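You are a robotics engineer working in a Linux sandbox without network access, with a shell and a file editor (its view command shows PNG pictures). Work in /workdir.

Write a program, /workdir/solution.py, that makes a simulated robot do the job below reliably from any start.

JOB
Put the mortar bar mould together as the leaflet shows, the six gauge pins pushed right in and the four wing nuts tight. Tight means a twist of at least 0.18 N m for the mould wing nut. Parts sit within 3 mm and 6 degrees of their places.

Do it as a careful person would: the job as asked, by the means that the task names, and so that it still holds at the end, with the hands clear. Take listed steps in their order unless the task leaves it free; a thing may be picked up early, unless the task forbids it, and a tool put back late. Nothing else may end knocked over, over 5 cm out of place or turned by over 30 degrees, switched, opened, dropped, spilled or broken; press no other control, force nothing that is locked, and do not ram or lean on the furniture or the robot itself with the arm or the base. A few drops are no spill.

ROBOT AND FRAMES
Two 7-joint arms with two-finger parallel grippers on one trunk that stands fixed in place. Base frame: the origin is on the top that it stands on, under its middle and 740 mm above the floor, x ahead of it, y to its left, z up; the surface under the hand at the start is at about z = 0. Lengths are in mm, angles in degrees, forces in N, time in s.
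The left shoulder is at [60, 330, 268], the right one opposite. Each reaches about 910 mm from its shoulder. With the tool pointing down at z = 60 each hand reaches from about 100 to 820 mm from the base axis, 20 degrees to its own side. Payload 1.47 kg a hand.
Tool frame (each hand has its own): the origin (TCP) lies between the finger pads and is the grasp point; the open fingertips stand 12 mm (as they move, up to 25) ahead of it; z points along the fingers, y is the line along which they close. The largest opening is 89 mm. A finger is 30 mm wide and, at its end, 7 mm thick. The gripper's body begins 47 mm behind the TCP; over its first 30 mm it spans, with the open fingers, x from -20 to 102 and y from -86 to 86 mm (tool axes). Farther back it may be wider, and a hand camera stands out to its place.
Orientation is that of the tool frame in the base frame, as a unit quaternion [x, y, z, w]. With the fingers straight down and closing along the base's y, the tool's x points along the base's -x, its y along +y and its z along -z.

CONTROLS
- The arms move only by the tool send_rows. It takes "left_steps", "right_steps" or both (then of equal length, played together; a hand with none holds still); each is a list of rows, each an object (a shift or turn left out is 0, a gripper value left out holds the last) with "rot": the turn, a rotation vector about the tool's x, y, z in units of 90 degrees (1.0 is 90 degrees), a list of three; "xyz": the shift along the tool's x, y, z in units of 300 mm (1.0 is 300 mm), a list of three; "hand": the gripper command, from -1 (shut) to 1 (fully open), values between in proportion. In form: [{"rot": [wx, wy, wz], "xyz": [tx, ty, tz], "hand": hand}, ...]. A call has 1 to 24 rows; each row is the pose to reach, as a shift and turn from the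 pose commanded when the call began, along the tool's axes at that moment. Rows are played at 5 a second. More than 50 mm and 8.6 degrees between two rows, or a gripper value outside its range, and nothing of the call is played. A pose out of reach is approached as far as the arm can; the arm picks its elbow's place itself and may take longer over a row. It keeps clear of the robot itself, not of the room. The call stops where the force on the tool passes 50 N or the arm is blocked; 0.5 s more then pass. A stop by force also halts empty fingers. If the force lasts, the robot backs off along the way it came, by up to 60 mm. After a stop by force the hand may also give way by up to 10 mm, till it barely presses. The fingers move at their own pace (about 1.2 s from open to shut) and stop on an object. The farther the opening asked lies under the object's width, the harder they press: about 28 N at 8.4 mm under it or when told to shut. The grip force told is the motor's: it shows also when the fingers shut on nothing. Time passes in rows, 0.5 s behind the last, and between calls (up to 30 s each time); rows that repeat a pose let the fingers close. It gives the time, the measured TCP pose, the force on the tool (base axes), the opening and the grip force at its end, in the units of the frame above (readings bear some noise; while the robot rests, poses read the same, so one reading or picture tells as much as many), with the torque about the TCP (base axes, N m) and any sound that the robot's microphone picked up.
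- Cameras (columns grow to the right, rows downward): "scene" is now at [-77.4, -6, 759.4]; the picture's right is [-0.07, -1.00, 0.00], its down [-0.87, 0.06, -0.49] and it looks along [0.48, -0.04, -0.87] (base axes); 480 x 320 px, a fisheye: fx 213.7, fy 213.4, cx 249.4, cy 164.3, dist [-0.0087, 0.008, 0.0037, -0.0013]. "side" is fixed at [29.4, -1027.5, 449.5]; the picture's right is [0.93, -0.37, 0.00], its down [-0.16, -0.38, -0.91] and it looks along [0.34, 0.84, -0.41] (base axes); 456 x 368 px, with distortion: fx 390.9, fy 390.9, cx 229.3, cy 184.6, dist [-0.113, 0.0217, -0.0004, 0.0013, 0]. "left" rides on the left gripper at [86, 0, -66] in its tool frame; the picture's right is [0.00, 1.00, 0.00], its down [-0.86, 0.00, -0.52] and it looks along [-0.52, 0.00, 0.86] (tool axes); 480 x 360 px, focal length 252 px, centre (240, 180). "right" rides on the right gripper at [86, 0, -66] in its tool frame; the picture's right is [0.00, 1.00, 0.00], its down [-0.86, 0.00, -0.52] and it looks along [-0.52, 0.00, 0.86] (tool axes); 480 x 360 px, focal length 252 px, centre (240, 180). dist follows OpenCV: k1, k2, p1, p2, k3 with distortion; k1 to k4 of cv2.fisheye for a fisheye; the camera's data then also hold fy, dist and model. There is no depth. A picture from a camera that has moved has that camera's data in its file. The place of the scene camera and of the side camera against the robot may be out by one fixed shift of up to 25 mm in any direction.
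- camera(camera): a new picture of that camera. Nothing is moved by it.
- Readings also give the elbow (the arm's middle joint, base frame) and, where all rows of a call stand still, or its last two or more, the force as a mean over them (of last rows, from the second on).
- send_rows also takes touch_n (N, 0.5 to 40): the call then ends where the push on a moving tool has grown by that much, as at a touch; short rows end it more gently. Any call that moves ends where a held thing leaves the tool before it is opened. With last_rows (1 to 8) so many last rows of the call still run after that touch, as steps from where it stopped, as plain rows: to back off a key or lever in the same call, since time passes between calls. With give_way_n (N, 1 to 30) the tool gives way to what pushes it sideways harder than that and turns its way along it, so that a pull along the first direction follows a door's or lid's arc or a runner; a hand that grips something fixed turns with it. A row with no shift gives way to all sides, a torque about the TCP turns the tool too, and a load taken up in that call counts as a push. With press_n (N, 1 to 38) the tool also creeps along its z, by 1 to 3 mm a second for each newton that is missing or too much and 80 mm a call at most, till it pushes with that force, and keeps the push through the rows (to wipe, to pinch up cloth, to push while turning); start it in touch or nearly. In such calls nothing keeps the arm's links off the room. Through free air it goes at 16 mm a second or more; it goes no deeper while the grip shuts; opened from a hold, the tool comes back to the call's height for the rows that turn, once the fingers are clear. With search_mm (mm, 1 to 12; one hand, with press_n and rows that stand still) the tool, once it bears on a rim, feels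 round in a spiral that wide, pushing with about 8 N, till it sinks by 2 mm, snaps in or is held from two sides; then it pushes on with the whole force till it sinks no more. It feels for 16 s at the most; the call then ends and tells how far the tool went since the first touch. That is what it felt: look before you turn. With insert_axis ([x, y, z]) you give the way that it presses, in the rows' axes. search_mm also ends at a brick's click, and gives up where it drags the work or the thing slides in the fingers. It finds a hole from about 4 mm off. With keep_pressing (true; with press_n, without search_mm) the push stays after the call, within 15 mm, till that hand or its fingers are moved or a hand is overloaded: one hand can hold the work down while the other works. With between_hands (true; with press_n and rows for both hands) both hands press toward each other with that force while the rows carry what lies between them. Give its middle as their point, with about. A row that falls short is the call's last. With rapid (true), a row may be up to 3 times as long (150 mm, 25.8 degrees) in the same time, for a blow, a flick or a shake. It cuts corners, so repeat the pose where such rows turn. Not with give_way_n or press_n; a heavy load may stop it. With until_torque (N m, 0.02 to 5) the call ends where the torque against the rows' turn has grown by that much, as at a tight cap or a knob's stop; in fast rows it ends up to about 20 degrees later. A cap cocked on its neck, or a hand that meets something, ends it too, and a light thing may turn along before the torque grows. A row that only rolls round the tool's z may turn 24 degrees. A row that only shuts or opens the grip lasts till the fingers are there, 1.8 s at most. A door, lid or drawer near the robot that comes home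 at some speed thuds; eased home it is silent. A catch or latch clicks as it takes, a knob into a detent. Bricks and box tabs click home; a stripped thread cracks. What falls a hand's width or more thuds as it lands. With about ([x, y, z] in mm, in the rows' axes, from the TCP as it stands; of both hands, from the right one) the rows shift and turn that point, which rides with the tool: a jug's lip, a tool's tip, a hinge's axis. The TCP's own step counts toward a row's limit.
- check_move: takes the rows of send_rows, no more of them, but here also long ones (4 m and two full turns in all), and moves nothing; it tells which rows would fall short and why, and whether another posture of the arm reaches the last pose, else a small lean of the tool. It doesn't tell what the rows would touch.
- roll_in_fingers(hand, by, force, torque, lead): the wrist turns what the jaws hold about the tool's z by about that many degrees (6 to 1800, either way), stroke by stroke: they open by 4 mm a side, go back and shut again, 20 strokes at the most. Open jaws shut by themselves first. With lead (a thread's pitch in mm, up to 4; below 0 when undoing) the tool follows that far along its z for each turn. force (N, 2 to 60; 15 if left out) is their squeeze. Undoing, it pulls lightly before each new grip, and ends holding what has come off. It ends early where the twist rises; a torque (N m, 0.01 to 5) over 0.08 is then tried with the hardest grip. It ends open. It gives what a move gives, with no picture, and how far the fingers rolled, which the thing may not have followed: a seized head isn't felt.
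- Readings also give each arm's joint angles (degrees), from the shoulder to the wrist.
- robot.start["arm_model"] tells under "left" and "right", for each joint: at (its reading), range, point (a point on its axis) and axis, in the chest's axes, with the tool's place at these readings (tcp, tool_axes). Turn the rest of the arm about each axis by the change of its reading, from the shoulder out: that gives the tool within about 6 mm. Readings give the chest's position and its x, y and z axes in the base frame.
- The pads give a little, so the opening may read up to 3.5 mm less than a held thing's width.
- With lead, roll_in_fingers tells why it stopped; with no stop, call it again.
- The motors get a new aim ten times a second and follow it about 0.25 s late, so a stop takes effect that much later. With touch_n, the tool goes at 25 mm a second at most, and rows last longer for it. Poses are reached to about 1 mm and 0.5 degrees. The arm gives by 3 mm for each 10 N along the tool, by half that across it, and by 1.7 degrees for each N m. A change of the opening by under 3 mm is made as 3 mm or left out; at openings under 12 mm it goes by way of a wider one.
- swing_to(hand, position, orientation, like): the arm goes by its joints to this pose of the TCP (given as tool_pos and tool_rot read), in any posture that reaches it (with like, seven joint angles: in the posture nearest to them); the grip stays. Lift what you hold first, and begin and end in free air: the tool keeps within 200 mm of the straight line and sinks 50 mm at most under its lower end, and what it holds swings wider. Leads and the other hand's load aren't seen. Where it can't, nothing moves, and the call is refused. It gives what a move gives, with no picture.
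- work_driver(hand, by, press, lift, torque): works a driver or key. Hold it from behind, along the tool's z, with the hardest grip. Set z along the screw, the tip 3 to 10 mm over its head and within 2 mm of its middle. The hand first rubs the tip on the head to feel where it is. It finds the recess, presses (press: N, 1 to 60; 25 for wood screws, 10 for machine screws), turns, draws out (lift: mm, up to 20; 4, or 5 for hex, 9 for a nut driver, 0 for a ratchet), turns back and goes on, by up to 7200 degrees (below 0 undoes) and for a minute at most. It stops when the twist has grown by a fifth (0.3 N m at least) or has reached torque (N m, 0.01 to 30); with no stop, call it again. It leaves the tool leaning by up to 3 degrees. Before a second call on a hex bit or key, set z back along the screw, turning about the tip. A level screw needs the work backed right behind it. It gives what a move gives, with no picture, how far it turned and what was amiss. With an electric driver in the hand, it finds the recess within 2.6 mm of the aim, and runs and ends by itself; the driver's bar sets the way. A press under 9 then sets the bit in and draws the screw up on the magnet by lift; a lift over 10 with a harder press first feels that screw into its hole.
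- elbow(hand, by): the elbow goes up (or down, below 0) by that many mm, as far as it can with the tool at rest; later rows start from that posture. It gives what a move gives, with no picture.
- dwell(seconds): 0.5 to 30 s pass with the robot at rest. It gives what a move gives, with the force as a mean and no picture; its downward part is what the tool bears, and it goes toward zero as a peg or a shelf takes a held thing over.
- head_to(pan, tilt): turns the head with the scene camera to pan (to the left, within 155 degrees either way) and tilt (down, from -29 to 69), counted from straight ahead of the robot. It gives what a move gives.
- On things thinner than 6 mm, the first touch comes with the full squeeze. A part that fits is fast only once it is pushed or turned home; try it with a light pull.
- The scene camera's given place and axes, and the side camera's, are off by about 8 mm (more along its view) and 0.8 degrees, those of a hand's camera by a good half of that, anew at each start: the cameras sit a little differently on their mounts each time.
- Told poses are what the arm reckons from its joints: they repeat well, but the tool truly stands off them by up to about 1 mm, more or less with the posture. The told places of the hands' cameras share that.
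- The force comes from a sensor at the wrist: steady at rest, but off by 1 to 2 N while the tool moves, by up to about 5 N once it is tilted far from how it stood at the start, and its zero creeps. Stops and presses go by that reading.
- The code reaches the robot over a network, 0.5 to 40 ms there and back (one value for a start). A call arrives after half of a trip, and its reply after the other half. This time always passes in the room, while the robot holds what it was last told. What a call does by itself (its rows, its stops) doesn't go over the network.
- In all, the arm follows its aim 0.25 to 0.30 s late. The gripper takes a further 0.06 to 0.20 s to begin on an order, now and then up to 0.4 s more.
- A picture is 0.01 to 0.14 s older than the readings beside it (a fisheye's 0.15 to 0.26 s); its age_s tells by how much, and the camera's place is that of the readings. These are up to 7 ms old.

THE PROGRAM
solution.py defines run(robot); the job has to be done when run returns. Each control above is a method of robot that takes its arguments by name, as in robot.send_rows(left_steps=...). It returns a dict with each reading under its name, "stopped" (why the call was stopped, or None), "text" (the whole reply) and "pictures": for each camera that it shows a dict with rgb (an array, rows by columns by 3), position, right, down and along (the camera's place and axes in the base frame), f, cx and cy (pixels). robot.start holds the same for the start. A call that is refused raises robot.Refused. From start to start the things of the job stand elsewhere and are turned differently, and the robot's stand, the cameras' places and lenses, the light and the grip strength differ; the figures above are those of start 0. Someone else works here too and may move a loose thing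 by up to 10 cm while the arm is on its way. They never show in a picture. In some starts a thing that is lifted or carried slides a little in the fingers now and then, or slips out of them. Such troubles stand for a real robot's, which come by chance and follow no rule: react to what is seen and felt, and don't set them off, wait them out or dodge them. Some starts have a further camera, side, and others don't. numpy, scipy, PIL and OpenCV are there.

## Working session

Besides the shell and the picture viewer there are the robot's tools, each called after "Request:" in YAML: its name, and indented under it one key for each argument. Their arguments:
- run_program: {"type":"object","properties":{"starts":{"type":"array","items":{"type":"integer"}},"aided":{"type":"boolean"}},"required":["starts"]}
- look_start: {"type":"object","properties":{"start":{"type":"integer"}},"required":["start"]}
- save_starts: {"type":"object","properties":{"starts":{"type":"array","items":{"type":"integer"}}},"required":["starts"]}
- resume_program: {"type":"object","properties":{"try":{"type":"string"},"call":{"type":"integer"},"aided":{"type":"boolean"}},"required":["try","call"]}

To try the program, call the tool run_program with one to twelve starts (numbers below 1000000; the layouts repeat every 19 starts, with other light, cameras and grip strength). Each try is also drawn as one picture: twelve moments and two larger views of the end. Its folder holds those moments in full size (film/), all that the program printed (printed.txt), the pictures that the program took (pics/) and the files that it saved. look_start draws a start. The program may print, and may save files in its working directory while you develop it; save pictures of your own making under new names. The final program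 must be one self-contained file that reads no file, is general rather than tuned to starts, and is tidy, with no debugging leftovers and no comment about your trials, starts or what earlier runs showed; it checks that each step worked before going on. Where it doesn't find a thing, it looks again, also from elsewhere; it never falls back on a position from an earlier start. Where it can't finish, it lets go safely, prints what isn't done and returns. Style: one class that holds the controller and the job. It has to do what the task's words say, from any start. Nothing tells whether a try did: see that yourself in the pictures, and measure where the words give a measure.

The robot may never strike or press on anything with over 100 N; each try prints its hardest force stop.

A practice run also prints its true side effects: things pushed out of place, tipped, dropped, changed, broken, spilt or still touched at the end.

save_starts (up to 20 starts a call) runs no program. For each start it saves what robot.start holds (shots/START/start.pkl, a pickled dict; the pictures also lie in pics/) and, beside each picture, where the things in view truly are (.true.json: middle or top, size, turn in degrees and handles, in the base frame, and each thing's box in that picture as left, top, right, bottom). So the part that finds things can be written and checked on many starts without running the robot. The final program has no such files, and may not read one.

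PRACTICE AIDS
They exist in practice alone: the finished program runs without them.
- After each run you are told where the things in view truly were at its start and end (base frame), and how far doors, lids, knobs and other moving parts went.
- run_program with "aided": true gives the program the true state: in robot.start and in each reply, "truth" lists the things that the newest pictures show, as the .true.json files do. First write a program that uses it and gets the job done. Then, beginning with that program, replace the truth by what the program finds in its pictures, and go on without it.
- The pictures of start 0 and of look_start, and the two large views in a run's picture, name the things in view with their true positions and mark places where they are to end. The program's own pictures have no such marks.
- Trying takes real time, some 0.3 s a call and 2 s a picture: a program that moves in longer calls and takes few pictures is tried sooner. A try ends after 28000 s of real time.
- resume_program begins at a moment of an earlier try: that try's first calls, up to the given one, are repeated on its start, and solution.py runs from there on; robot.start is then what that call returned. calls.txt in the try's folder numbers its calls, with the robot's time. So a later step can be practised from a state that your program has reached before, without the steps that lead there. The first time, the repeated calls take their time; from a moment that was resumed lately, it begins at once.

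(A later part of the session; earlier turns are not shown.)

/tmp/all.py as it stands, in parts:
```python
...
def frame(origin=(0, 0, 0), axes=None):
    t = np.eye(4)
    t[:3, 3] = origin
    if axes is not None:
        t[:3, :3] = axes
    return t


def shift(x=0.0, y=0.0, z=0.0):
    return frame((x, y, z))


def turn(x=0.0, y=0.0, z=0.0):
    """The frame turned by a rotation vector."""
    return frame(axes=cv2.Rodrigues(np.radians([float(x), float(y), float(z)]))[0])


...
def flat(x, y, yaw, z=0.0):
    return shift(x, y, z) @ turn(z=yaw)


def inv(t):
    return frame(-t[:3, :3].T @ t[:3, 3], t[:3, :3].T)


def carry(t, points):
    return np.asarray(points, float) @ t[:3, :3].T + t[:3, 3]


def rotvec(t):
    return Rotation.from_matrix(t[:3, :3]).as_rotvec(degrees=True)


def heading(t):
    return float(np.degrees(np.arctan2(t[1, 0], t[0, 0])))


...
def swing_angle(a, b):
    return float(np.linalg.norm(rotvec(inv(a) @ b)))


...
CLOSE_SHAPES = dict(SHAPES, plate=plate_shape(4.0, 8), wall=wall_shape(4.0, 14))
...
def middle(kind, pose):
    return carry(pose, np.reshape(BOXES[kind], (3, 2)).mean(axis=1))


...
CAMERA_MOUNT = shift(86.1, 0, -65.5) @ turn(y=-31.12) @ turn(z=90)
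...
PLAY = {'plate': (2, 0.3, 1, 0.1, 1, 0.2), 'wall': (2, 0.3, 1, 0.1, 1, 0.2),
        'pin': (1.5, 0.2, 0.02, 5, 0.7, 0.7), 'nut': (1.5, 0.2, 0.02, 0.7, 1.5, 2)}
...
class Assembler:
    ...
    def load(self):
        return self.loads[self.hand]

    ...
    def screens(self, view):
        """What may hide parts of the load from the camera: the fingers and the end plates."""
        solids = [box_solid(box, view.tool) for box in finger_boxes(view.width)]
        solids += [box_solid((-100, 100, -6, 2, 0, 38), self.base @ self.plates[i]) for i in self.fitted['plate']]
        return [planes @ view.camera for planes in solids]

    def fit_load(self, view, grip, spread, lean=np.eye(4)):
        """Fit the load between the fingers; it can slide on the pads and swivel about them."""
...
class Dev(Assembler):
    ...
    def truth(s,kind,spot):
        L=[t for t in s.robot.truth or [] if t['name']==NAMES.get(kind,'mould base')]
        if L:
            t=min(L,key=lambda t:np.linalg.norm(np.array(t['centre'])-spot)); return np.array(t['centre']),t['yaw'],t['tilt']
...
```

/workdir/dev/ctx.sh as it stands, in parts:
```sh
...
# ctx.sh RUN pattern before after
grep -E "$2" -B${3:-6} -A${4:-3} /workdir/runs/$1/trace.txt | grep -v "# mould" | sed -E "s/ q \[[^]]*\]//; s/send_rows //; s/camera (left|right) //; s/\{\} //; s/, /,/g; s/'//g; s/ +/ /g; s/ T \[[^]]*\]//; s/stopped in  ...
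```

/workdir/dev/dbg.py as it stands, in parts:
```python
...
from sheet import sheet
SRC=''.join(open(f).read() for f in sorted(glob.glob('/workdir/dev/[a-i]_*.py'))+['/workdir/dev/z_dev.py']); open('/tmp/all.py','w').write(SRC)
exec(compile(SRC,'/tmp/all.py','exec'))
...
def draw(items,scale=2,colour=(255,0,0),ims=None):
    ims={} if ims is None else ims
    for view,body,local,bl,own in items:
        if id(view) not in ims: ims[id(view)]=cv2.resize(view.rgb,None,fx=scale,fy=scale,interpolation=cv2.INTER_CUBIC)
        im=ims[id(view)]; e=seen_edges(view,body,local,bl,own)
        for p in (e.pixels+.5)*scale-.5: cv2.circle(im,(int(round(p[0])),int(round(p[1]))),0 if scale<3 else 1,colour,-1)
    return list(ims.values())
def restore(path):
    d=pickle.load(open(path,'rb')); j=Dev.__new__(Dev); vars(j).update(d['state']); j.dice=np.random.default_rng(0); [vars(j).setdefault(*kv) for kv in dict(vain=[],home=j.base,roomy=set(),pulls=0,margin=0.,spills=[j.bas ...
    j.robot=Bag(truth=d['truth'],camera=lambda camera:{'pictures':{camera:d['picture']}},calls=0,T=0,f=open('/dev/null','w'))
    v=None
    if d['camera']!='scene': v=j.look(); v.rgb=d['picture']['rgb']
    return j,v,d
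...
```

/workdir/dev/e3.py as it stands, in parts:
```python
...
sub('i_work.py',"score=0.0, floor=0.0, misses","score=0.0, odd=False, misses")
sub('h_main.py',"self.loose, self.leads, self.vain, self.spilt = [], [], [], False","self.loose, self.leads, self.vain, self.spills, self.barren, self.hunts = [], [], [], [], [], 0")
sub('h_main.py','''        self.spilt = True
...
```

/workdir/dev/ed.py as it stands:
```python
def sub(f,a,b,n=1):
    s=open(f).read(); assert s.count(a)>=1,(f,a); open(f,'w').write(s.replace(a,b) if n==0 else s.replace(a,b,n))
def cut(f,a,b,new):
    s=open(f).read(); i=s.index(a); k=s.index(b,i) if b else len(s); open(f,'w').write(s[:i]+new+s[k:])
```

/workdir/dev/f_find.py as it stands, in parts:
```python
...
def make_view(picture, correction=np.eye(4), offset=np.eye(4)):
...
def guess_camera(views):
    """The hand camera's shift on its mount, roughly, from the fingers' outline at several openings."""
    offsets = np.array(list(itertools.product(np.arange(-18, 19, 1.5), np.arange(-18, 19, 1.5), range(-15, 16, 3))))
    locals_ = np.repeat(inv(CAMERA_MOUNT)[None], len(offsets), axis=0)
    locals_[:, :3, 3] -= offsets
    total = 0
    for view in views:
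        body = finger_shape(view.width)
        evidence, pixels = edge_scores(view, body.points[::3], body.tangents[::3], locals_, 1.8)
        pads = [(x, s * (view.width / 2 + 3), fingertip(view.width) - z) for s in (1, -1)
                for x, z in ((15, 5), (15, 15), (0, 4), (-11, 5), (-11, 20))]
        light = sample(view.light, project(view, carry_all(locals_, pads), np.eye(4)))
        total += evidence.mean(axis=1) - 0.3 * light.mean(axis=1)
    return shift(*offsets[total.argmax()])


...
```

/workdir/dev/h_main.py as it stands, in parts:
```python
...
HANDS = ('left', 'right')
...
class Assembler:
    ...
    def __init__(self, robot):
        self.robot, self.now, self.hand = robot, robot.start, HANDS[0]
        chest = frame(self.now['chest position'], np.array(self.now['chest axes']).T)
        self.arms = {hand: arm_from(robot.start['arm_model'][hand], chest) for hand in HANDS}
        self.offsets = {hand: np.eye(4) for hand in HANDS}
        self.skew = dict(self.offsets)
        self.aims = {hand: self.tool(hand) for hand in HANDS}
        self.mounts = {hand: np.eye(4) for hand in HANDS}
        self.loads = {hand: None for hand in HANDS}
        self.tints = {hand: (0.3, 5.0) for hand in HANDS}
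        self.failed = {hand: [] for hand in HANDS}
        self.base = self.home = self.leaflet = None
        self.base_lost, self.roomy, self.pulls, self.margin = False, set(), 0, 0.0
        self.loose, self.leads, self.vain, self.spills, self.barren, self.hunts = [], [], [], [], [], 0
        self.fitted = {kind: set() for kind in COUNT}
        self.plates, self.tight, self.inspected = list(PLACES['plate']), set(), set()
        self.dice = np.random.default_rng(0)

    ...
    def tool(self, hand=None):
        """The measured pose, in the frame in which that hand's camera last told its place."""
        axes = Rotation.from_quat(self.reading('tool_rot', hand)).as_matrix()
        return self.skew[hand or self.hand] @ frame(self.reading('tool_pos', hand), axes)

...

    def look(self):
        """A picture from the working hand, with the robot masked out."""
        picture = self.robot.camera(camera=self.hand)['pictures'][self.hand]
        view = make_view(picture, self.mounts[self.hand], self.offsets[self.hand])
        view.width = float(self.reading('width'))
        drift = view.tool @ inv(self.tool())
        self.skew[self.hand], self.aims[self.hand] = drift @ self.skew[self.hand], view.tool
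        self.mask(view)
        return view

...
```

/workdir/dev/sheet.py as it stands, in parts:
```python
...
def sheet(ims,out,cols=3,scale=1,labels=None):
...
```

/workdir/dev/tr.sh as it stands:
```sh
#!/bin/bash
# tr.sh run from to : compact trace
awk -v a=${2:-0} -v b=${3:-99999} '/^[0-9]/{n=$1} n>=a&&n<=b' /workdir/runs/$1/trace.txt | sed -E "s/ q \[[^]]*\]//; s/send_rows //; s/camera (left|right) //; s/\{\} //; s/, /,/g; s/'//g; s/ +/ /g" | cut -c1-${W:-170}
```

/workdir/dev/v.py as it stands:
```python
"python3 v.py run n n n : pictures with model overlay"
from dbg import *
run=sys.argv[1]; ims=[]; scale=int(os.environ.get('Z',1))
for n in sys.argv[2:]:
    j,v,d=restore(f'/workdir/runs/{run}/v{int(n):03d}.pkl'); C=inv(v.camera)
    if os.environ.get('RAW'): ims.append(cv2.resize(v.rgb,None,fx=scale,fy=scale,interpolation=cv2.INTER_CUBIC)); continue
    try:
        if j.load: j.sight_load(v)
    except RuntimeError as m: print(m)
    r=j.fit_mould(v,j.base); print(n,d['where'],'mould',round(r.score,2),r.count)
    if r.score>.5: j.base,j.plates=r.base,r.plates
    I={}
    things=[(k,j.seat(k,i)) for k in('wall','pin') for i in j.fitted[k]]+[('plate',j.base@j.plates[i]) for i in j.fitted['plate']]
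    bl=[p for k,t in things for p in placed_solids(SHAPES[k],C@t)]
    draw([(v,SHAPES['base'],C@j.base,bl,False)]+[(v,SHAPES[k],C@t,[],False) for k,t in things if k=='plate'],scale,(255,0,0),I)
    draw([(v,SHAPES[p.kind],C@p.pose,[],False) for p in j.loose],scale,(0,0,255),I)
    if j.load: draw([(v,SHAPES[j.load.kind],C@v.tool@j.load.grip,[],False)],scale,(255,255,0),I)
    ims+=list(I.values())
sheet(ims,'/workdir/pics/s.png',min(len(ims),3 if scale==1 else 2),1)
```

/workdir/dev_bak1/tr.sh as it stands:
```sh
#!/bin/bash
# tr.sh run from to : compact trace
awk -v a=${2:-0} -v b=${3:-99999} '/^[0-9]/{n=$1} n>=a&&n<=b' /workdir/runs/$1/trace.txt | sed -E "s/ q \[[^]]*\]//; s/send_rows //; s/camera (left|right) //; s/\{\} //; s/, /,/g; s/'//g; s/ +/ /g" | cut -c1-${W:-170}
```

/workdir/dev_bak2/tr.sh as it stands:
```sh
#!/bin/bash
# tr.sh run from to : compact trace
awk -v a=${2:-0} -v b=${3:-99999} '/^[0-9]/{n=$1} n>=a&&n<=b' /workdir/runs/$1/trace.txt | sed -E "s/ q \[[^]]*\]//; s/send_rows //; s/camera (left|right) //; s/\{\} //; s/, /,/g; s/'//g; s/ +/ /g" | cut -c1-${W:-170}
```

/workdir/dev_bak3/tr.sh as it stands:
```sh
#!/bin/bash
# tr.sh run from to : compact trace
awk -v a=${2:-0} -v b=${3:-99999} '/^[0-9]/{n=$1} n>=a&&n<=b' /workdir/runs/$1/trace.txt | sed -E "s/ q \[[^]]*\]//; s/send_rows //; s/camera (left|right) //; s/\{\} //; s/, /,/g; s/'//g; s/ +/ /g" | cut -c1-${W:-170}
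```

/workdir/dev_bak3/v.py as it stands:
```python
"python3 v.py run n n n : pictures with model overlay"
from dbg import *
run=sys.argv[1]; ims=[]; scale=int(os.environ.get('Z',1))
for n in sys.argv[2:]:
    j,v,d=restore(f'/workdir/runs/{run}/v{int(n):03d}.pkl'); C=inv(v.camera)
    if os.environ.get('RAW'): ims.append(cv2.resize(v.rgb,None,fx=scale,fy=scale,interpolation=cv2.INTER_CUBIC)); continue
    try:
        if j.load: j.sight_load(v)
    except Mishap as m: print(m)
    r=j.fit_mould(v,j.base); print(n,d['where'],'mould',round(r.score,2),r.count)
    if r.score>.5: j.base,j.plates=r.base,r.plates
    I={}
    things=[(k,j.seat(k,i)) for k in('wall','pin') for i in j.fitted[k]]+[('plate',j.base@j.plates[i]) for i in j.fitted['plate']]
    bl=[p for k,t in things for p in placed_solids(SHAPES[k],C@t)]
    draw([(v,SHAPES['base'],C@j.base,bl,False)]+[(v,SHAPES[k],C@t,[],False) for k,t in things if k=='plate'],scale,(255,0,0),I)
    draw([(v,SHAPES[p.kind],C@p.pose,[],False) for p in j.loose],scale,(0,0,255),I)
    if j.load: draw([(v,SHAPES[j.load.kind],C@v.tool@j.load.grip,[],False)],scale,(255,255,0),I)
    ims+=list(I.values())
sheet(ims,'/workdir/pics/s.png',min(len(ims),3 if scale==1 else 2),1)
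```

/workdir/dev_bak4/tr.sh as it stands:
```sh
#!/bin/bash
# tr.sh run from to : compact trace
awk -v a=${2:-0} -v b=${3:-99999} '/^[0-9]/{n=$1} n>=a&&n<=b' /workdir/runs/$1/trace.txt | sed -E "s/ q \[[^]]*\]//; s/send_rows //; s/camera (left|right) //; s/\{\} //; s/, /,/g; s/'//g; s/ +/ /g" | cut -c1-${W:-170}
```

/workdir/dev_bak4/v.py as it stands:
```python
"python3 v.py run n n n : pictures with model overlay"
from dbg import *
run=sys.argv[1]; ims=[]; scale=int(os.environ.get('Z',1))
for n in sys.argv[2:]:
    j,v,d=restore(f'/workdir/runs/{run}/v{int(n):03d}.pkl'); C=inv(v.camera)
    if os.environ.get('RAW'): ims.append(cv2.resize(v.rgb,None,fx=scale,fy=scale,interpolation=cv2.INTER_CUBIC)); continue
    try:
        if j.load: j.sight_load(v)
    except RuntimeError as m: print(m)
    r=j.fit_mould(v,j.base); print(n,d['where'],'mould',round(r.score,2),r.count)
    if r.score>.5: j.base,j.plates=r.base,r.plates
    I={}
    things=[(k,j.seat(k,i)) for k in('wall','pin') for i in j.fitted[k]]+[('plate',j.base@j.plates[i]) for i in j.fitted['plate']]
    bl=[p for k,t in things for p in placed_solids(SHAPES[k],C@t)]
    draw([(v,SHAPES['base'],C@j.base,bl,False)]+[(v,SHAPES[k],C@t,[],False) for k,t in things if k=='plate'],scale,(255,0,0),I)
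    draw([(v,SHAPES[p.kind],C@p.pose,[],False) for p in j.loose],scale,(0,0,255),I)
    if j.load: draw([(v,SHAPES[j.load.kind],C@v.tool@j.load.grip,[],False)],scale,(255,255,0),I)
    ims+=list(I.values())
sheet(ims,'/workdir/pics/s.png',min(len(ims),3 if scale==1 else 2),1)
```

```bash
cd /workdir/dev; grep -n "def make_view" -A28 *_*.py | cut -d- -f3- | head -40; python3 - <<'E'
from dbg import *
for run,ns in (('048_start68',(3,4,5,6,7,8,13,17,20,33,35,45)),('048_start61',(3,4,5,6,7,20,33,45))):
  for n in ns:
    d=pickle.load(open(f'/workdir/runs/{run}/v{n:03d}.pkl','rb')); p=d['picture']; s=d['state']; h=d['camera']
    T=frame(s['now'][h+'_tool_pos'],Rotation.from_quat(s['now'][h+'_tool_rot']).as_matrix())
    C=frame(p['position'],np.column_stack([p['right'],p['down'],p['along']]))
    E=C@inv(CAMERA_MOUNT)
    print(n,h,'tool',(inv(T)@E)[:3,3].round(1),rotvec(inv(T)@E).round(2),'world',(E[:3,3]-T[:3,3]).round(1),rotvec(E@inv(T)).round(2))
E
```

```text
f_find.py:3:def make_view(picture, correction=np.eye(4), offset=np.eye(4)):
    axes = np.column_stack([picture['right'], picture['down'], picture['along']])
    told = offset @ frame(picture['position'], Rotation.from_matrix(axes).as_matrix())
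    image = cv2.GaussianBlur(picture['rgb'].astype(np.float32), (0, 0), 0.6)
    logs = np.log(image + 8)
    return Bag(image=image, told=told, camera=told @ correction, tool=told @ inv(CAMERA_MOUNT),
               f=np.array([picture['f'], picture.get('fy', picture['f'])]), dist=picture.get('dist'),
               centre=np.array([picture['cx'], picture['cy']]) - 0.5, free=np.ones(image.shape[:2], np.float32),
               warm=logs[..., 0] - logs[..., 2], green=logs[..., 1] - logs[..., 0], light=logs.mean(axis=2))


def cover(view, corners, mask=None, value=0.0):
    """Paint over the outline of a convex body, given by its corners."""
    local = carry(inv(view.camera), corners)
    front, behind = local[local[:, 2] >= 10], local[local[:, 2] < 10]
    cuts = [a + (b - a) * (a[2] - 10) / (a[2] - b[2]) for a in front for b in behind]
    if len(front):
        pixels = project(view, np.vstack([front] + cuts), np.eye(4))
        hull = cv2.convexHull(np.clip(pixels * 8, -3e5, 3e5).astype(np.int32))
        cv2.fillConvexPoly(view.free if mask is None else mask, hull, value, shift=3)


def cover_spheres(view, spheres):
    cube = box_corners((-1, 1, -1, 1, -1, 1))
    ball = np.vstack([cube * 0.62, np.eye(3) * 1.07, np.eye(3) * -1.07])
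    for sphere in spheres:
        if carry(inv(view.camera), sphere[:3])[2] > 0.3 * sphere[3]:
            cover(view, sphere[:3] + ball * sphere[3])

3 right tool [-3.3  0.   4.9] [ 0.08 -0.07  0.1 ] world [-0.   0.6 -5.9] [ 0.07 -0.12 -0.05]
4 right tool [-3.8 -0.4  5.3] [-0.04 -0.01  0.08] world [-2.5 -0.9 -6. ] [-0.02  0.   -0.09]
5 right tool [-2.5 -0.1  5.4] [-0.02 -0.08 -0.02] world [ 1.1 -0.8 -5.8] [-0.02 -0.08  0.02]
6 left tool [ 0.2 -0.7 -0. ] [ 0.   -0.04  0.03] world [ 0.2 -0.7  0.1] [ 0.   -0.04 -0.03]
7 left tool [ 0.4  0.4 -0. ] [0.05 0.   0.06] world [ 0.2 -0.5  0.1] [ 0.05 -0.03 -0.05]
8 left tool [-0.6  0.2 -0.1] [-0.09  0.04  0.04] world [-0.1 -0.6  0. ] [-0.   -0.09 -0.06]
13 right tool [-3.6 -0.2  5.2] [-0.03  0.01  0.13] world [-1.9  0.2 -6. ] [ 0.01 -0.01 -0.14]
17 right tool [-2.8  0.6  5.1] [ 0.06 -0.04  0.04] world [ 1.8  3.4 -4.4] [ 0.   -0.06 -0.05]
20 right tool [-2.8 -0.2  5.2] [-0.04  0.08  0.15] world [-3.3 -2.  -4.5] [-0.01 -0.1  -0.14]
33 right tool [-2.5  0.2  5.3] [ 0.09 -0.02  0.1 ] world [ 2.   1.6 -5.3] [-0.06 -0.07 -0.1 ]
35 right tool [-2.6 -0.2  5. ] [-0.01 -0.13  0.13] world [ 2.2  1.3 -5.1] [ 0.08 -0.1  -0.13]
45 right tool [-3.1  0.   5.5] [ 0.03 -0.01  0.13] world [-2.3  3.4 -4.8] [ 0.01  0.   -0.13]
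3 right tool [ 0.8 -0.1  0.1] [ 0.   -0.09 -0.03] world [-0.7  0.2  0.3] [-0.03 -0.09  0.03]
4 right tool [-0.  -0.6 -0.1] [-0.02  0.01 -0.11] world [-0.4  0.5  0.1] [-0.04 -0.03  0.11]
5 right tool [ 0.2  0.5 -0.3] [ 0.04  0.07 -0.05] world [-0.5 -0.1  0.3] [-0.07 -0.03  0.06]
6 left tool [ 0.4 -0.9  0.4] [ 0.07 -0.02 -0.08] world [-0.5 -0.9 -0.1] [-0.03 -0.02  0.1 ]
7 left tool [0.7 0.8 0.4] [-0.02 -0.04 -0.16] world [-0.3 -1.1 -0.2] [0.01 0.06 0.16]
20 left tool [-0.2  0.8  0.3] [ 0.05 -0.03 -0.11] world [-0.  -0.9 -0.3] [0.06 0.05 0.1 ]
33 right tool [ 0.2 -0.3 -0. ] [ 0.03  0.06 -0.01] world [ 0.1  0.4 -0. ] [ 0.04 -0.05  0.01]
45 right tool [ 0.7 -0.4 -0. ] [ 0.01 -0.05 -0.09] world [-0.3  0.8 -0.2] [-0.05  0.04  0.09]
```

```bash
cd /workdir/dev; python3 - <<'E'
from ed import sub,cut
sub('f_find.py','''def make_view(picture, correction=np.eye(4), offset=np.eye(4)):
    axes = np.column_stack([picture['right'], picture['down'], picture['along']])
    told = offset @ frame(picture['position'], Rotation.from_matrix(axes).as_matrix())
''','''def make_view(picture, correction=np.eye(4), offset=np.eye(4), set_back=np.eye(4)):
    axes = np.column_stack([picture['right'], picture['down'], picture['along']])
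    told = offset @ frame(picture['position'], Rotation.from_matrix(axes).as_matrix()) @ set_back
''')
sub('f_find.py','range(-15, 16, 3)','range(-18, 22, 3)')
sub('h_main.py','''        self.loads = {hand: None''','''        self.set_backs = {hand: self.set_back(hand) for hand in HANDS}
        self.loads = {hand: None''')
sub('h_main.py','''    def look(self):
''','''    def set_back(self, hand):
        """The shift from where a hand camera is told to sit to its usual place on the gripper."""
        off = carry(inv(self.tool(hand) @ CAMERA_MOUNT), self.now['pictures'][hand]['position'])
        return shift(*-off * (np.linalg.norm(off) > 2.5))

    def look(self):
''')
sub('h_main.py','self.mounts[self.hand], self.offsets[self.hand])\n        view.width','self.mounts[self.hand], self.offsets[self.hand], self.set_backs[self.hand])\n        view.width')
for f in ('dbg.py','z_dev.py'): sub(f,'barren=[],hunts=0,','barren=[],hunts=0,set_backs={h:np.eye(4) for h in HANDS},')
E
grep -E "# |camera" /workdir/runs/048_start66/trace.txt | sed -E "s/ +/ /g; s/'//g" | awk '/PICK/{n++} n>=1' | grep -v "sink_bar\|grasp\]\|locate\]" | cut -c1-150 | head -70
```

```text
 # PICK left plate [644. 116. 20.] -12 36 True 0.4
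 # MISHAP RuntimeError(the plate slipped out of the fingers) [fit_next, pick_up, pick_up, move, glide, play, check_load]
61 camera left v016 [search, look_down, look_at]
 # mould 0.94 237 [ 0.31 0.09 -0. -0.1 0. 0. 0. 0. 0. 0. ] err[ -0.1 0.1 -33.1] yaw-0.2 tilt0
 # PICK left plate [642. 116. 20.] -12 36 True 0.3
72 camera left v019 [fit_next, pick_up, pick_up]
 # load plate 0.95 204 [-0. 0.4 -0. 0. 0.1 0.1] err[ 0.5 -0.3 0.4] yaw-0.1 tilt0
74 camera left v020 [fit_next, dropping, deliver]
 # load plate 0.89 204 same err[ 0.9 -0.5 0.4] yaw-0.0 tilt0
 # mould 0.96 231 [ 0.12 0.73 -0.09 0.04 0. 0. 0. 0. 0. 0. ] err[ -0.2 -0.6 -33. ] yaw-0.3 tilt0
 # load plate 0.96 204 same err[ 0.3 -0.2 0.1] yaw-0.1 tilt0
 # height 46.3
 # load plate 0.97 204 same err[ 0.2 -0.7 -0.3] yaw0.0 tilt0
 # height 36.9
 # load plate 0.91 204 same err[ 0.3 -0.3 0.1] yaw-0.4 tilt0
 # height 24.2
 # load plate 0.87 204 same err[ 0.6 -0.2 -0.1] yaw-0.0 tilt0
 # height 13.2
 # load plate 0.80 205 [ 0.4 -0. -0.1 0. 0.3 0. ] err[0.8 0.7 0. ] yaw-0.1 tilt0
 # height 2.9
 # load plate 0.85 206 [-0.3 -0.2 0.2 -0. -0.4 -0.1] err[ 0.4 -0.8 -0. ] yaw-0.2 tilt0
 # height 0.1
 # STEP fit_next (plate,) True 158.8
 # PICK left plate [290. 19. 20.] -12 36 True 1.0
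108 camera left v029 [fit_next, pick_up, pick_up]
 # load plate 0.94 216 [ 0.1 -0.2 -0. -0. 0.1 -0. ] err[ 0.3 0.7 -0.1] yaw-0.1 tilt0
111 camera left v030 [fit_next, dropping, deliver]
 # load plate 0.91 215 same err[ 0.1 -0.7 -0.3] yaw-0.4 tilt0
 # mould 0.92 586 [ 0.16 0.52 0.03 -0.16 0.61 -0.5 -0.05 0. 0. 0. ] err[ -0.4 -1.1 -33.2] yaw-0.3 tilt0
 # load plate 0.95 216 [ 0.2 -0.1 -0.1 -0. -0.1 -0.1] err[ 0.7 -0. 0.5] yaw-0.0 tilt0
 # height 46.0
 # load plate 0.95 217 [-0. -0. 0.1 -0. 0.2 -0.1] err[ 0.6 -0.3 0.5] yaw-0.2 tilt1
 # height 34.7
 # load plate 0.96 221 same err[ 0.7 -0.3 -0.2] yaw-0.4 tilt1
 # height 24.4
 # load plate 0.92 221 same err[ 0.1 -0.3 0.2] yaw-0.4 tilt0
 # height 12.9
 # load plate 0.81 221 same err[ 0.2 -0.2 0.2] yaw-0.3 tilt0
 # height 2.7
 # load plate 0.87 216 same err[ 0.7 -0.5 0.2] yaw-0.3 tilt0
 # height 0.7
 # STEP fit_next (plate,) True 225.4
 # STEP make_room (wall,) None 225.4
 # PICK right wall [225. 226. 20.] -12 36 True 1.3
148 camera right v039 [fit_next, pick_up, pick_up]
 # load wall 0.73 114 [-1.9 0.5 1.1 0. 0.1 -0.1] err[-0.5 0.4 -0.2] yaw0.1 tilt1
151 camera right v040 [fit_next, dropping, deliver]
 # load wall 0.76 113 same err[-2.2 -0.1 -0.3] yaw0.1 tilt1
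 # mould 0.84 739 [ 1.74 -1.06 0.07 -0.54 0.28 -0.64 0.01 0.11 -0.15 -0.03] err[ -2.1 -0.1 -33.5] yaw-0.2 tilt0
 # load wall 0.90 104 same err[-1.2 -0.8 -0.9] yaw-0.3 tilt1
 # height 33.8
 # load wall 0.83 102 same err[-1.6 -0.2 -0.1] yaw-0.2 tilt0
 # height 22.6
 # load wall 0.84 92 same err[-1.2 -0.5 -0.7] yaw-0.2 tilt0
 # height 10.9
 # load wall 0.84 86 [-0.1 -0.2 -1.5 -0. -0.3 -0.1] err[-1.4 -0.4 0.7] yaw-0.3 tilt0
 # height 2.6
 # load wall 0.83 86 [ 0.1 0. -0.3 0. -0.2 -0. ] err[-1.8 -0.2 1.5] yaw-0.3 tilt0
 # height 2.9
 # load wall 0.79 89 same err[-0.9 -0.8 1.2] yaw-0.2 tilt0
 # height 2.5
 # STEP fit_next (wall,) True 301.1
 # PICK left wall [794. 208. 20.] 30 36 True 3.3
187 camera left v049 [fit_next, pick_up, pick_up]
 # load wall 0.82 60 [-0.5 0.2 -0. -0. 0. 0.1] err[-0.1 0.8 0.2] yaw0.2 tilt0
190 camera left v050 [fit_next, dropping, deliver]
 # load wall 0.74 59 same err[ 1.5 0.2 -0.3] yaw-0.0 tilt0
 # mould 0.83 470 [-0.93 0.66 0.07 -0.06 -0.03 0. 0. -0.31 0.04 0.01] err[ -1.2 -0.7 -33.1] yaw-0.1 tilt0
 # load wall 0.89 84 same err[ 1.4 0.8 -0.6] yaw-0.1 tilt4
 # height 35.5
```

```bash
cd /workdir/dev; W=150 ./tr.sh 048_start66 190 300 | sed -E "s/ T \[[^]]*\]//; s/stopped in row/stop/; s/\((left|right) hand\)//; s/touch_n: //; s/: it touched.*//" | grep -v "camera\|^[0-9]* v0" | cut -c1-110 | head -120
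```

```text
 # load wall 0.74 59 same err[ 1.5 0.2 -0.3] yaw-0.0 tilt0
 # mould 0.83 470 [-0.93 0.66 0.07 -0.06 -0.03 0. 0. -0.31 0.04 0.01] err[ -1.2 -0.7 -33.1] yaw-0.1 tilt0
191 left 5 t 325.4 [470.0,-93.6,94.6] F [-0.3,-0.6,-5.1] w 10.0 27.8 
192 left 3 t 327.4 [471.8,-94.5,90.6] F [-0.4,-1.0,-5.0] w 10.0 28.1 
193 left 24 t 332.8 [471.1,-94.1,86.8] F [-1.8,-0.3,-0.3] w 10.0 28.3 
194 left 24 {9} t 338.1 [470.7,-93.5,82.8] F [-0.6,1.3,-0.4] w 10.0 27.7 
 # load wall 0.89 84 same err[ 1.4 0.8 -0.6] yaw-0.1 tilt4
 # height 35.5
196 left 1 t 338.9 [470.7,-93.6,82.9] F [-0.3,-1.1,-0.6] w 10.0 27.5 
197 left 24 {9} t 344.3 [471.1,-93.8,79.2] F [-0.2,-0.8,-0.9] w 10.0 27.4 
 # load wall 1.00 81 [ 1. -0.4 -0.1 -0. 0.4 -0.1] err[0.8 0.3 0.3] yaw0.5 tilt7
199 left 2 t 345.3 [470.5,-93.1,80.7] F [1.0,-1.9,-0.8] w 10.0 27.7 
 # height 32.7
200 left 1 t 346.1 [470.8,-93.7,80.2] F [-0.9,0.2,-1.0] w 10.0 27.7 
201 left 24 {9} t 350.5 [470.3,-93.3,73.6] F [0.4,-0.5,-3.1] w 10.0 27.8 stop 20 : the force on the 
 # load wall 0.95 80 [-0.4 -0.1 -0. -0. 0.1 0.1] err[0.6 0.6 0.4] yaw0.4 tilt11
 # height 26.2
203 left 5 t 352.1 [470.5,-93.4,76.2] F [-0.1,-0.7,-4.9] w 10.0 28.2 
204 left 1 t 352.9 [470.6,-93.4,76.2] F [-0.2,-0.7,-4.9] w 10.0 27.8 
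205 left 24 {9} t 357.2 [469.9,-93.4,71.9] F [0.3,-0.2,-3.1] w 10.0 27.8 stop 19 : the force on the 
 # load wall 0.95 82 same err[1.1 0.4 0.9] yaw0.0 tilt12
207 left 2 t 358.2 [469.6,-93.7,73.8] F [-0.1,-1.0,-5.0] w 10.0 27.3 
 # height 25.6
208 left 5 t 359.8 [469.8,-93.7,76.3] F [0.0,-0.6,-5.3] w 10.0 28.0 
209 left 1 t 360.5 [469.7,-93.8,76.3] F [0.0,-0.7,-5.3] w 10.0 27.9 
210 left 24 {9} t 364.9 [469.4,-93.1,71.1] F [0.1,-0.2,-2.9] w 10.0 27.8 stop 19 : the force on the 
 # load wall 0.87 82 same err[ 0.4 -0.2 0.9] yaw0.1 tilt13
 # height 23.8
212 left 5 t 366.5 [469.2,-94.0,74.0] F [0.0,-1.0,-5.3] w 10.0 27.9 
213 left 1 t 367.3 [470.1,-94.0,74.3] F [0.0,-0.7,-5.2] w 10.0 27.8 
214 left 24 {9} t 370.9 [469.1,-94.3,70.2] F [0.6,-1.0,-2.9] w 10.0 27.5 stop 16 : the force on the 
 # load wall 0.91 84 [-0.3 -0.1 -0.1 -0. 0.1 0. ] err[ 0.7 -0.3 0.2] yaw-0.3 tilt14
216 left 2 t 372.0 [468.8,-94.2,72.4] F [0.0,-1.0,-4.3] w 10.0 28.5 
 # height 23.7
217 left 5 t 373.5 [469.3,-94.1,74.8] F [-0.4,-0.9,-5.0] w 10.0 27.7 
218 left 1 t 374.3 [469.2,-94.1,74.6] F [-0.5,-0.9,-5.0] w 10.0 28.3 
219 left 24 {9} t 378.6 [468.7,-94.0,70.4] F [-0.2,-0.6,-3.0] w 10.0 27.4 stop 19 : the force on the
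 # load wall 0.87 85 same err[ 1.5 -0.3 0.3] yaw-0.3 tilt14
 # height 23.1
221 left 5 t 380.2 [468.9,-94.2,73.2] F [0.3,-1.1,-5.1] w 10.0 28.3 
222 left 1 t 380.9 [469.6,-94.2,73.6] F [0.0,-1.0,-5.3] w 10.0 27.6 
223 left 24 {9} t 385.2 [468.9,-93.8,69.0] F [0.0,-0.3,-1.4] w 10.0 27.3 stop 19 : the force on the 
 # load wall 0.86 80 same err[ 0.5 -0.6 0.6] yaw-0.2 tilt15
225 left 2 t 386.2 [467.7,-94.7,70.8] F [-0.4,-0.3,-4.5] w 10.0 28.0 
 # height 22.1
226 left 5 t 387.7 [468.6,-94.6,72.5] F [0.0,-1.0,-5.4] w 10.0 27.8 
227 left 1 t 388.5 [468.6,-94.6,72.6] F [0.0,-1.0,-5.2] w 10.0 27.6 
228 left 24 {9} t 392.7 [468.4,-94.0,69.0] F [-0.9,-0.5,-0.6] w 10.0 27.8 stop 19 : the force on th
 # load wall 0.87 83 same err[ 1.2 -0.4 0.9] yaw0.7 tilt15
 # height 21.7
230 left 5 t 394.4 [468.5,-94.2,71.7] F [-0.5,-1.1,-5.3] w 10.0 27.2 
231 left 1 t 395.1 [468.5,-94.2,71.6] F [-0.4,-1.0,-5.2] w 10.0 28.6 
232 left 24 {9} t 398.4 [468.8,-94.9,69.0] F [-2.7,0.2,-1.4] w 10.0 27.5 stop 14 : the force on the
 # load wall 0.85 80 same err[0.4 0. 0.9] yaw0.6 tilt15
 # height 21.5
234 left 5 t 400.1 [468.9,-94.7,70.0] F [-1.9,-0.8,-5.6] w 10.0 27.5 
235 left 1 t 400.8 [468.9,-94.8,70.1] F [-2.4,-0.7,-5.6] w 10.0 27.6 
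236 left 24 {9} t 403.4 [468.8,-95.1,69.0] F [-5.2,3.3,0.0] w 10.0 27.4 stop 10 : the force on the 
 # load wall 0.86 80 same err[ 0.3 -0.2 0.8] yaw0.6 tilt15
 # height 21.6
238 left 5 t 405.0 [468.8,-95.2,69.2] F [-3.3,0.7,-4.0] w 10.0 28.3 
239 left 1 t 405.7 [468.8,-95.2,69.2] F [-3.3,0.8,-4.1] w 10.0 27.6 
240 left 24 {9} t 408.2 [468.8,-95.0,68.9] F [-1.0,-0.8,-3.6] w 10.0 27.8 stop 10 : the force on th
 # load wall 0.86 80 same err[ 0.4 -0.2 0.7] yaw0.6 tilt15
 # height 21.4
242 left 5 t 409.8 [468.7,-95.1,71.7] F [-1.7,-0.7,-4.7] w 10.0 28.2 
243 left 1 t 410.5 [468.7,-94.5,71.1] F [-0.3,-1.1,-5.2] w 10.0 28.1 
244 left 24 {9} t 413.8 [469.0,-95.0,69.0] F [-2.7,0.6,-1.8] w 10.0 27.8 stop 14 : the force on the
 # load wall 0.86 80 same err[ 0.3 -0.3 0.7] yaw0.5 tilt15
 # height 21.4
246 left 5 t 415.4 [469.0,-96.0,70.6] F [-2.5,-0.7,-5.7] w 10.0 28.4 
247 left 1 t 416.1 [469.0,-96.0,70.6] F [-2.8,-0.9,-5.8] w 10.0 27.7 
248 left 24 {9} t 419.7 [468.8,-95.1,68.9] F [-0.4,-0.4,-4.1] w 10.0 28.1 stop 15 : the force on th
 # load wall 0.83 81 same err[0.4 0.6 0.7] yaw0.5 tilt15
 # height 21.5
250 left 5 t 421.3 [468.9,-95.1,71.8] F [-1.4,-0.2,-4.9] w 10.0 27.9 
251 left 1 t 422.0 [468.8,-95.0,71.4] F [-0.6,-0.6,-5.1] w 10.0 27.9 
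252 left 24 t 427.4 [468.4,-94.8,81.6] F [0.0,-0.8,-5.3] w 10.0 27.8 
253 left 24 t 432.7 [468.9,-95.3,93.7] F [-0.2,-1.1,-5.0] w 10.0 27.8 
 # MISHAP RuntimeError(the wall did not go in) [fit_next,dropping,deliver,lower_bar]
254 left 7 {20} t 434.7 [468.9,-95.2,124.7] F [-0.3,-0.7,-5.3] w 10.0 27.9 
255 swing_to left 0 t 435.6 [507.6,-58.2,152.0] F [-0.9,-1.1,-5.3] w 10.0 27.8 
256 swing_to left 0 t 436.7 [441.0,-69.9,124.7] F [-0.3,-0.9,-5.0] w 10.0 28.2 
 # load wall 0.83 86 same err[ 0.8 -0.1 0.2] yaw-0.3 tilt14
 # mould 0.86 472 [-1.6 -0.5 -0.1 -0.1 -0.02 0. 0. -0.2 -0.21 0. ] err[ 0.4 -0.2 -33.1] yaw-0.2 tilt0
258 left 5 t 438.4 [473.1,-92.6,93.9] F [0.0,-1.4,-5.1] w 10.0 27.2 
259 left 3 t 439.6 [472.9,-92.7,90.5] F [-0.3,-1.1,-5.0] w 10.0 28.6 
260 left 24 t 444.9 [472.0,-93.2,86.1] F [-0.2,-1.1,-5.3] w 10.0 27.9 
261 left 24 {9} t 450.3 [472.4,-92.7,81.8] F [-0.6,-1.2,-5.2] w 10.0 27.4 
 # load wall 0.90 90 same err[ 1.1 -0.1 0.7] yaw-0.2 tilt14
 # height 34.1
263 left 1 t 451.1 [472.3,-92.6,81.8] F [-0.5,-1.1,-5.1] w 10.0 28.1 
264 left 24 {9} t 456.5 [471.7,-93.2,71.3] F [-2.7,-0.8,-3.6] w 10.0 28.0 
 # load wall 0.90 89 same err[ 0.5 -0.1 1.1] yaw-0.2 tilt14
 # height 23.7
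266 left 1 t 457.3 [471.7,-93.0,70.6] F [-0.8,-1.5,-4.9] w 10.0 27.8 
267 left 24 {9} t 460.5 [471.5,-92.8,68.8] F [-2.5,-1.4,-1.1] w 10.0 27.7 stop 13 : the force on the
 # load wall 0.87 81 same err[ 0.2 -0.1 0.2] yaw0.0 tilt14
 # height 20.8
269 left 5 t 462.1 [471.6,-92.7,68.8] F [-2.4,-1.5,-3.6] w 10.0 27.8 
270 left 1 t 462.9 [471.6,-92.7,68.8] F [-4.6,-0.6,-0.7] w 10.0 27.8 
271 left 24 {9} t 465.1 [471.6,-92.5,68.8] F [-0.7,-1.5,-1.9] w 10.0 28.2 stop 8 : the force on the
 # load wall 0.88 84 same err[0.3 0.2 0.1] yaw-0.1 tilt14
 # height 20.8
273 left 5 t 466.7 [472.0,-92.1,71.0] F [-0.9,-1.1,-4.9] w 10.0 28.6 
274 left 1 t 467.5 [471.9,-92.1,71.0] F [-0.7,-1.2,-5.1] w 10.0 27.5 
275 left 24 {9} t 470.8 [471.8,-93.2,68.6] F [-1.8,-0.9,-2.8] w 10.0 27.5 stop 14 : the force on the
 # load wall 0.84 82 same err[ 0.3 -0.3 0.2] yaw0.1 tilt14
 # height 20.9
277 left 5 t 472.4 [471.9,-93.2,69.0] F [-2.5,0.4,-6.4] w 10.0 28.3 
278 left 1 t 473.2 [471.6,-93.1,70.2] F [-2.4,-1.6,-5.2] w 10.0 28.0 
279 left 24 {9} t 476.4 [472.0,-92.6,68.6] F [0.6,-1.6,-3.2] w 10.0 27.7 stop 13 : the force on the 
 # load wall 0.87 89 same err[ 0.4 -0. 0.2] yaw0.1 tilt14
 # height 21.1
281 left 5 t 478.0 [471.9,-92.8,70.4] F [0.0,-1.5,-5.5] w 10.0 27.8 
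282 left 1 t 478.8 [471.9,-92.8,70.4] F [0.0,-1.5,-5.4] w 10.0 27.6 
283 left 24 {9} t 482.0 [471.8,-92.7,68.5] F [-3.5,0.0,-0.6] w 10.0 27.6 stop 13 : the force on the
 # load wall 0.90 86 same err[ 0.4 -0.2 0.4] yaw0.1 tilt14
 # height 21.4
285 left 5 t 483.6 [471.9,-92.2,68.5] F [-4.2,-1.7,-0.5] w 10.0 27.4 
```

```bash
cd /workdir/dev; grep -E "^(190|195|231|233|257) camera" /workdir/runs/048_start66/trace.txt; python3 v.py 048_start66 50 52 66; grep -n "def bar_holds" -B22 -A28 g_holds.py; grep -n "PLAY =" -A3 *_*.py
```

```text
190 camera left v050 ['fit_next', 'dropping', 'deliver']
195 camera left v051 ['sink_bar', 'level_bar', 'level_bar']
233 camera left v060 ['sink_bar', 'level_bar', 'level_bar']
257 camera left v065 ['fit_next', 'dropping', 'deliver']
50 ['fit_next', 'dropping', 'deliver'] mould 0.83 470
52 ['sink_bar', 'level_bar', 'level_bar'] mould 0.87 378
66 ['sink_bar', 'level_bar', 'level_bar'] mould 0.87 379
1-
2-
3-# ---------------------------------------------------------------- ways to take hold of the parts
4-
5-def hold(rest, point, yaw, pitch, pad, width, opening, cost, final=True):
6-    """A grip (the part's frame in the tool's frame) that puts a spot of the pads on a point of the resting part."""
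7-    tool = shift(*point) @ turn(z=yaw) @ DOWN @ turn(y=pitch) @ shift(-pad[0], 0, -pad[1])
8-    return Bag(grip=inv(tool) @ rest, pad=pad, pitch=pitch, width=width, opening=opening, cost=cost, final=final)
9-
10-
11-def low_pad(pitch, depth, width):
12-    """The spot (x, z) well inside a pitched pad that lies depth above the pad's lowest corner."""
13-    sin, cos = abs(np.sin(np.radians(pitch))), np.cos(np.radians(pitch))
14-    inward = min(depth / (1.6 * sin + 0.25 * cos), 15.0) if pitch else 15.0
15-    return np.sign(pitch) * (inward - 15), fingertip(width) - (depth - inward * sin) / cos
16-
17-
18:def bar_holds(width):
19-    """Over the middle, where a bar hangs level; with the camera dipped it sees the bar's near end best."""
20-    ways = [(-12, 0), (0, 0.7), (15, 1.2), (30, 1.4), (45, 2.2)]
21-    return [hold(np.eye(4), (0, 0, 26), yaw, pitch, (0, 13), width, opening, cost + extra)
22-            for yaw in (0, 180) for pitch, cost in ways for opening, extra in ((36, 0), (24, 1))]
23-
24-
25-def drag_holds(kind):
26-    """Near either end of a bar: good for sliding it along the bench only."""
27-    length, half = HALF[kind]
28-    return [hold(np.eye(4), (share * length, 0, 30), yaw, pitch, (0, 13), 2 * half, 28, abs(pitch) / 30)
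29-            for share in (-0.92, -0.76, -0.6, 0.6, 0.76, 0.92) for yaw in (0, 180) for pitch in (0, 7, -7, 14, -14, 25)]
30-
31-
32-def pin_holds():
33-    """By the head; a hold that is to push the pin home leaves the shoulder free."""
34-    ways = [(-17.5, 180, 0, 0), (-17.5, 0, 0, 0.7), (-14.5, 180, 15, 1.5), (-14.5, 0, -15, 2)]
35-    holds = [hold(PIN_LYING, (x, 0, 7), yaw, pitch, low_pad(pitch, 5.2, 16), 16, opening, cost + extra)
36-             for x, yaw, pitch, cost in ways for opening, extra in ((32, 0), (24, 1))]
37-    return holds + [hold(PIN_LYING, (-8, 0, 7), yaw, pitch, low_pad(pitch, 6, 16), 16, 32, 1 + abs(pitch) / 30, False)
38-                    for yaw in (0, 180) for pitch in (0, 20, -20, 40)]
39-
40-
41-def lying_nut_holds():
42-    """By the wing tips, so that pitching the tool stands the nut up; the others only serve to move it."""
43-    holds = [hold(NUT_LYING, (0, -4.5, 3), -90, 0, (x, fingertip(36) - 3.3), 36, 50, cost)
44-             for x, cost in ((-7, 0), (-2, 1))]
45-    holds += [hold(NUT_LYING, (0, -4.5, 3), yaw, pitch, low_pad(pitch, 3.3, 36), 36, 50, 1 + abs(pitch) / 15, False)
46-              for yaw in (90, -90) for pitch in (0, 12, -12, 25, -24, 40)]
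g_holds.py:101:PLAY = {'plate': (2, 0.3, 1, 0.1, 1, 0.2), 'wall': (2, 0.3, 1, 0.1, 1, 0.2),
g_holds.py-102-        'pin': (1.5, 0.2, 0.02, 5, 0.7, 0.7), 'nut': (1.5, 0.2, 0.02, 0.7, 1.5, 2)}
g_holds.py-103-THREAD_START = 6.0
g_holds.py-104-PIN_OUT = shift(x=-27)
```

View /workdir/pics/s.png

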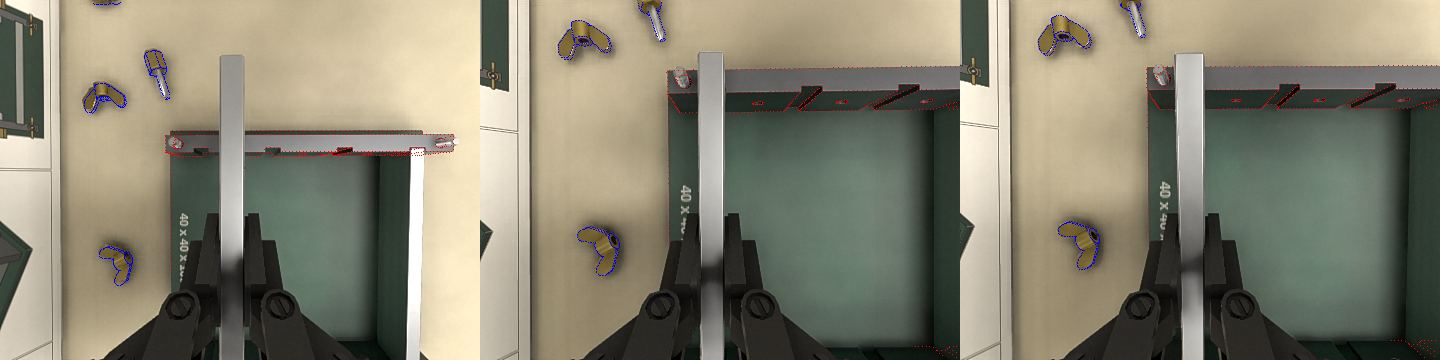

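```bash
cd /workdir/dev; cat > t34.py <<'E'
from dbg import *
run=sys.argv[1]; ims=[]
for n in sys.argv[2:]:
    j,v,d=restore(f'/workdir/runs/{run}/v{int(n):03d}.pkl'); load=j.load
    t=j.truth(load.kind,middle(load.kind,v.tool@load.grip)); pivot=shift(load.pad[0],0,load.pad[1]); play=np.array(PLAY[load.kind])
    print(n,load.pitch,'truth tilt',t[2],'est',rotvec(flat(0,0,-heading(v.tool@load.grip))@v.tool@load.grip).round(1),'taken',swing_angle(load.grip,load.taken).round(1))
    for a in (-18,-14,-10,-6,-3,0,3,6,10,14,18):
        r=j.fit_load(v,pivot@turn(y=a)@inv(pivot)@load.grip,play); print('  ',a,round(r.score,2),r.count,round(r.evidence),r.x.round(1))
    v.free[:]=1
    ims+=draw([(v,CLOSE_SHAPES[load.kind],inv(v.camera)@v.tool@load.grip,j.screens(v),True)],3,(255,0,0))
sheet([i[:800,500:950] for i in ims],'/workdir/pics/s.png',len(ims),1)
E
python3 t34.py 048_start66 52 60 65
```

```text
Traceback (most recent call last):
  File "/workdir/dev/t34.py", line 6, in <module>
    print(n,load.pitch,'truth tilt',t[2],'est',rotvec(flat(0,0,-heading(v.tool@load.grip))@v.tool@load.grip).round(1),'taken',swing_angle(load.grip,load.taken).round(1))
                                                                                                                              ^^^^^^^^^^^^^^^^^^^^^^^^^^^^^^^^^^^^^^^
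AttributeError: 'float' object has no attribute 'round'
```

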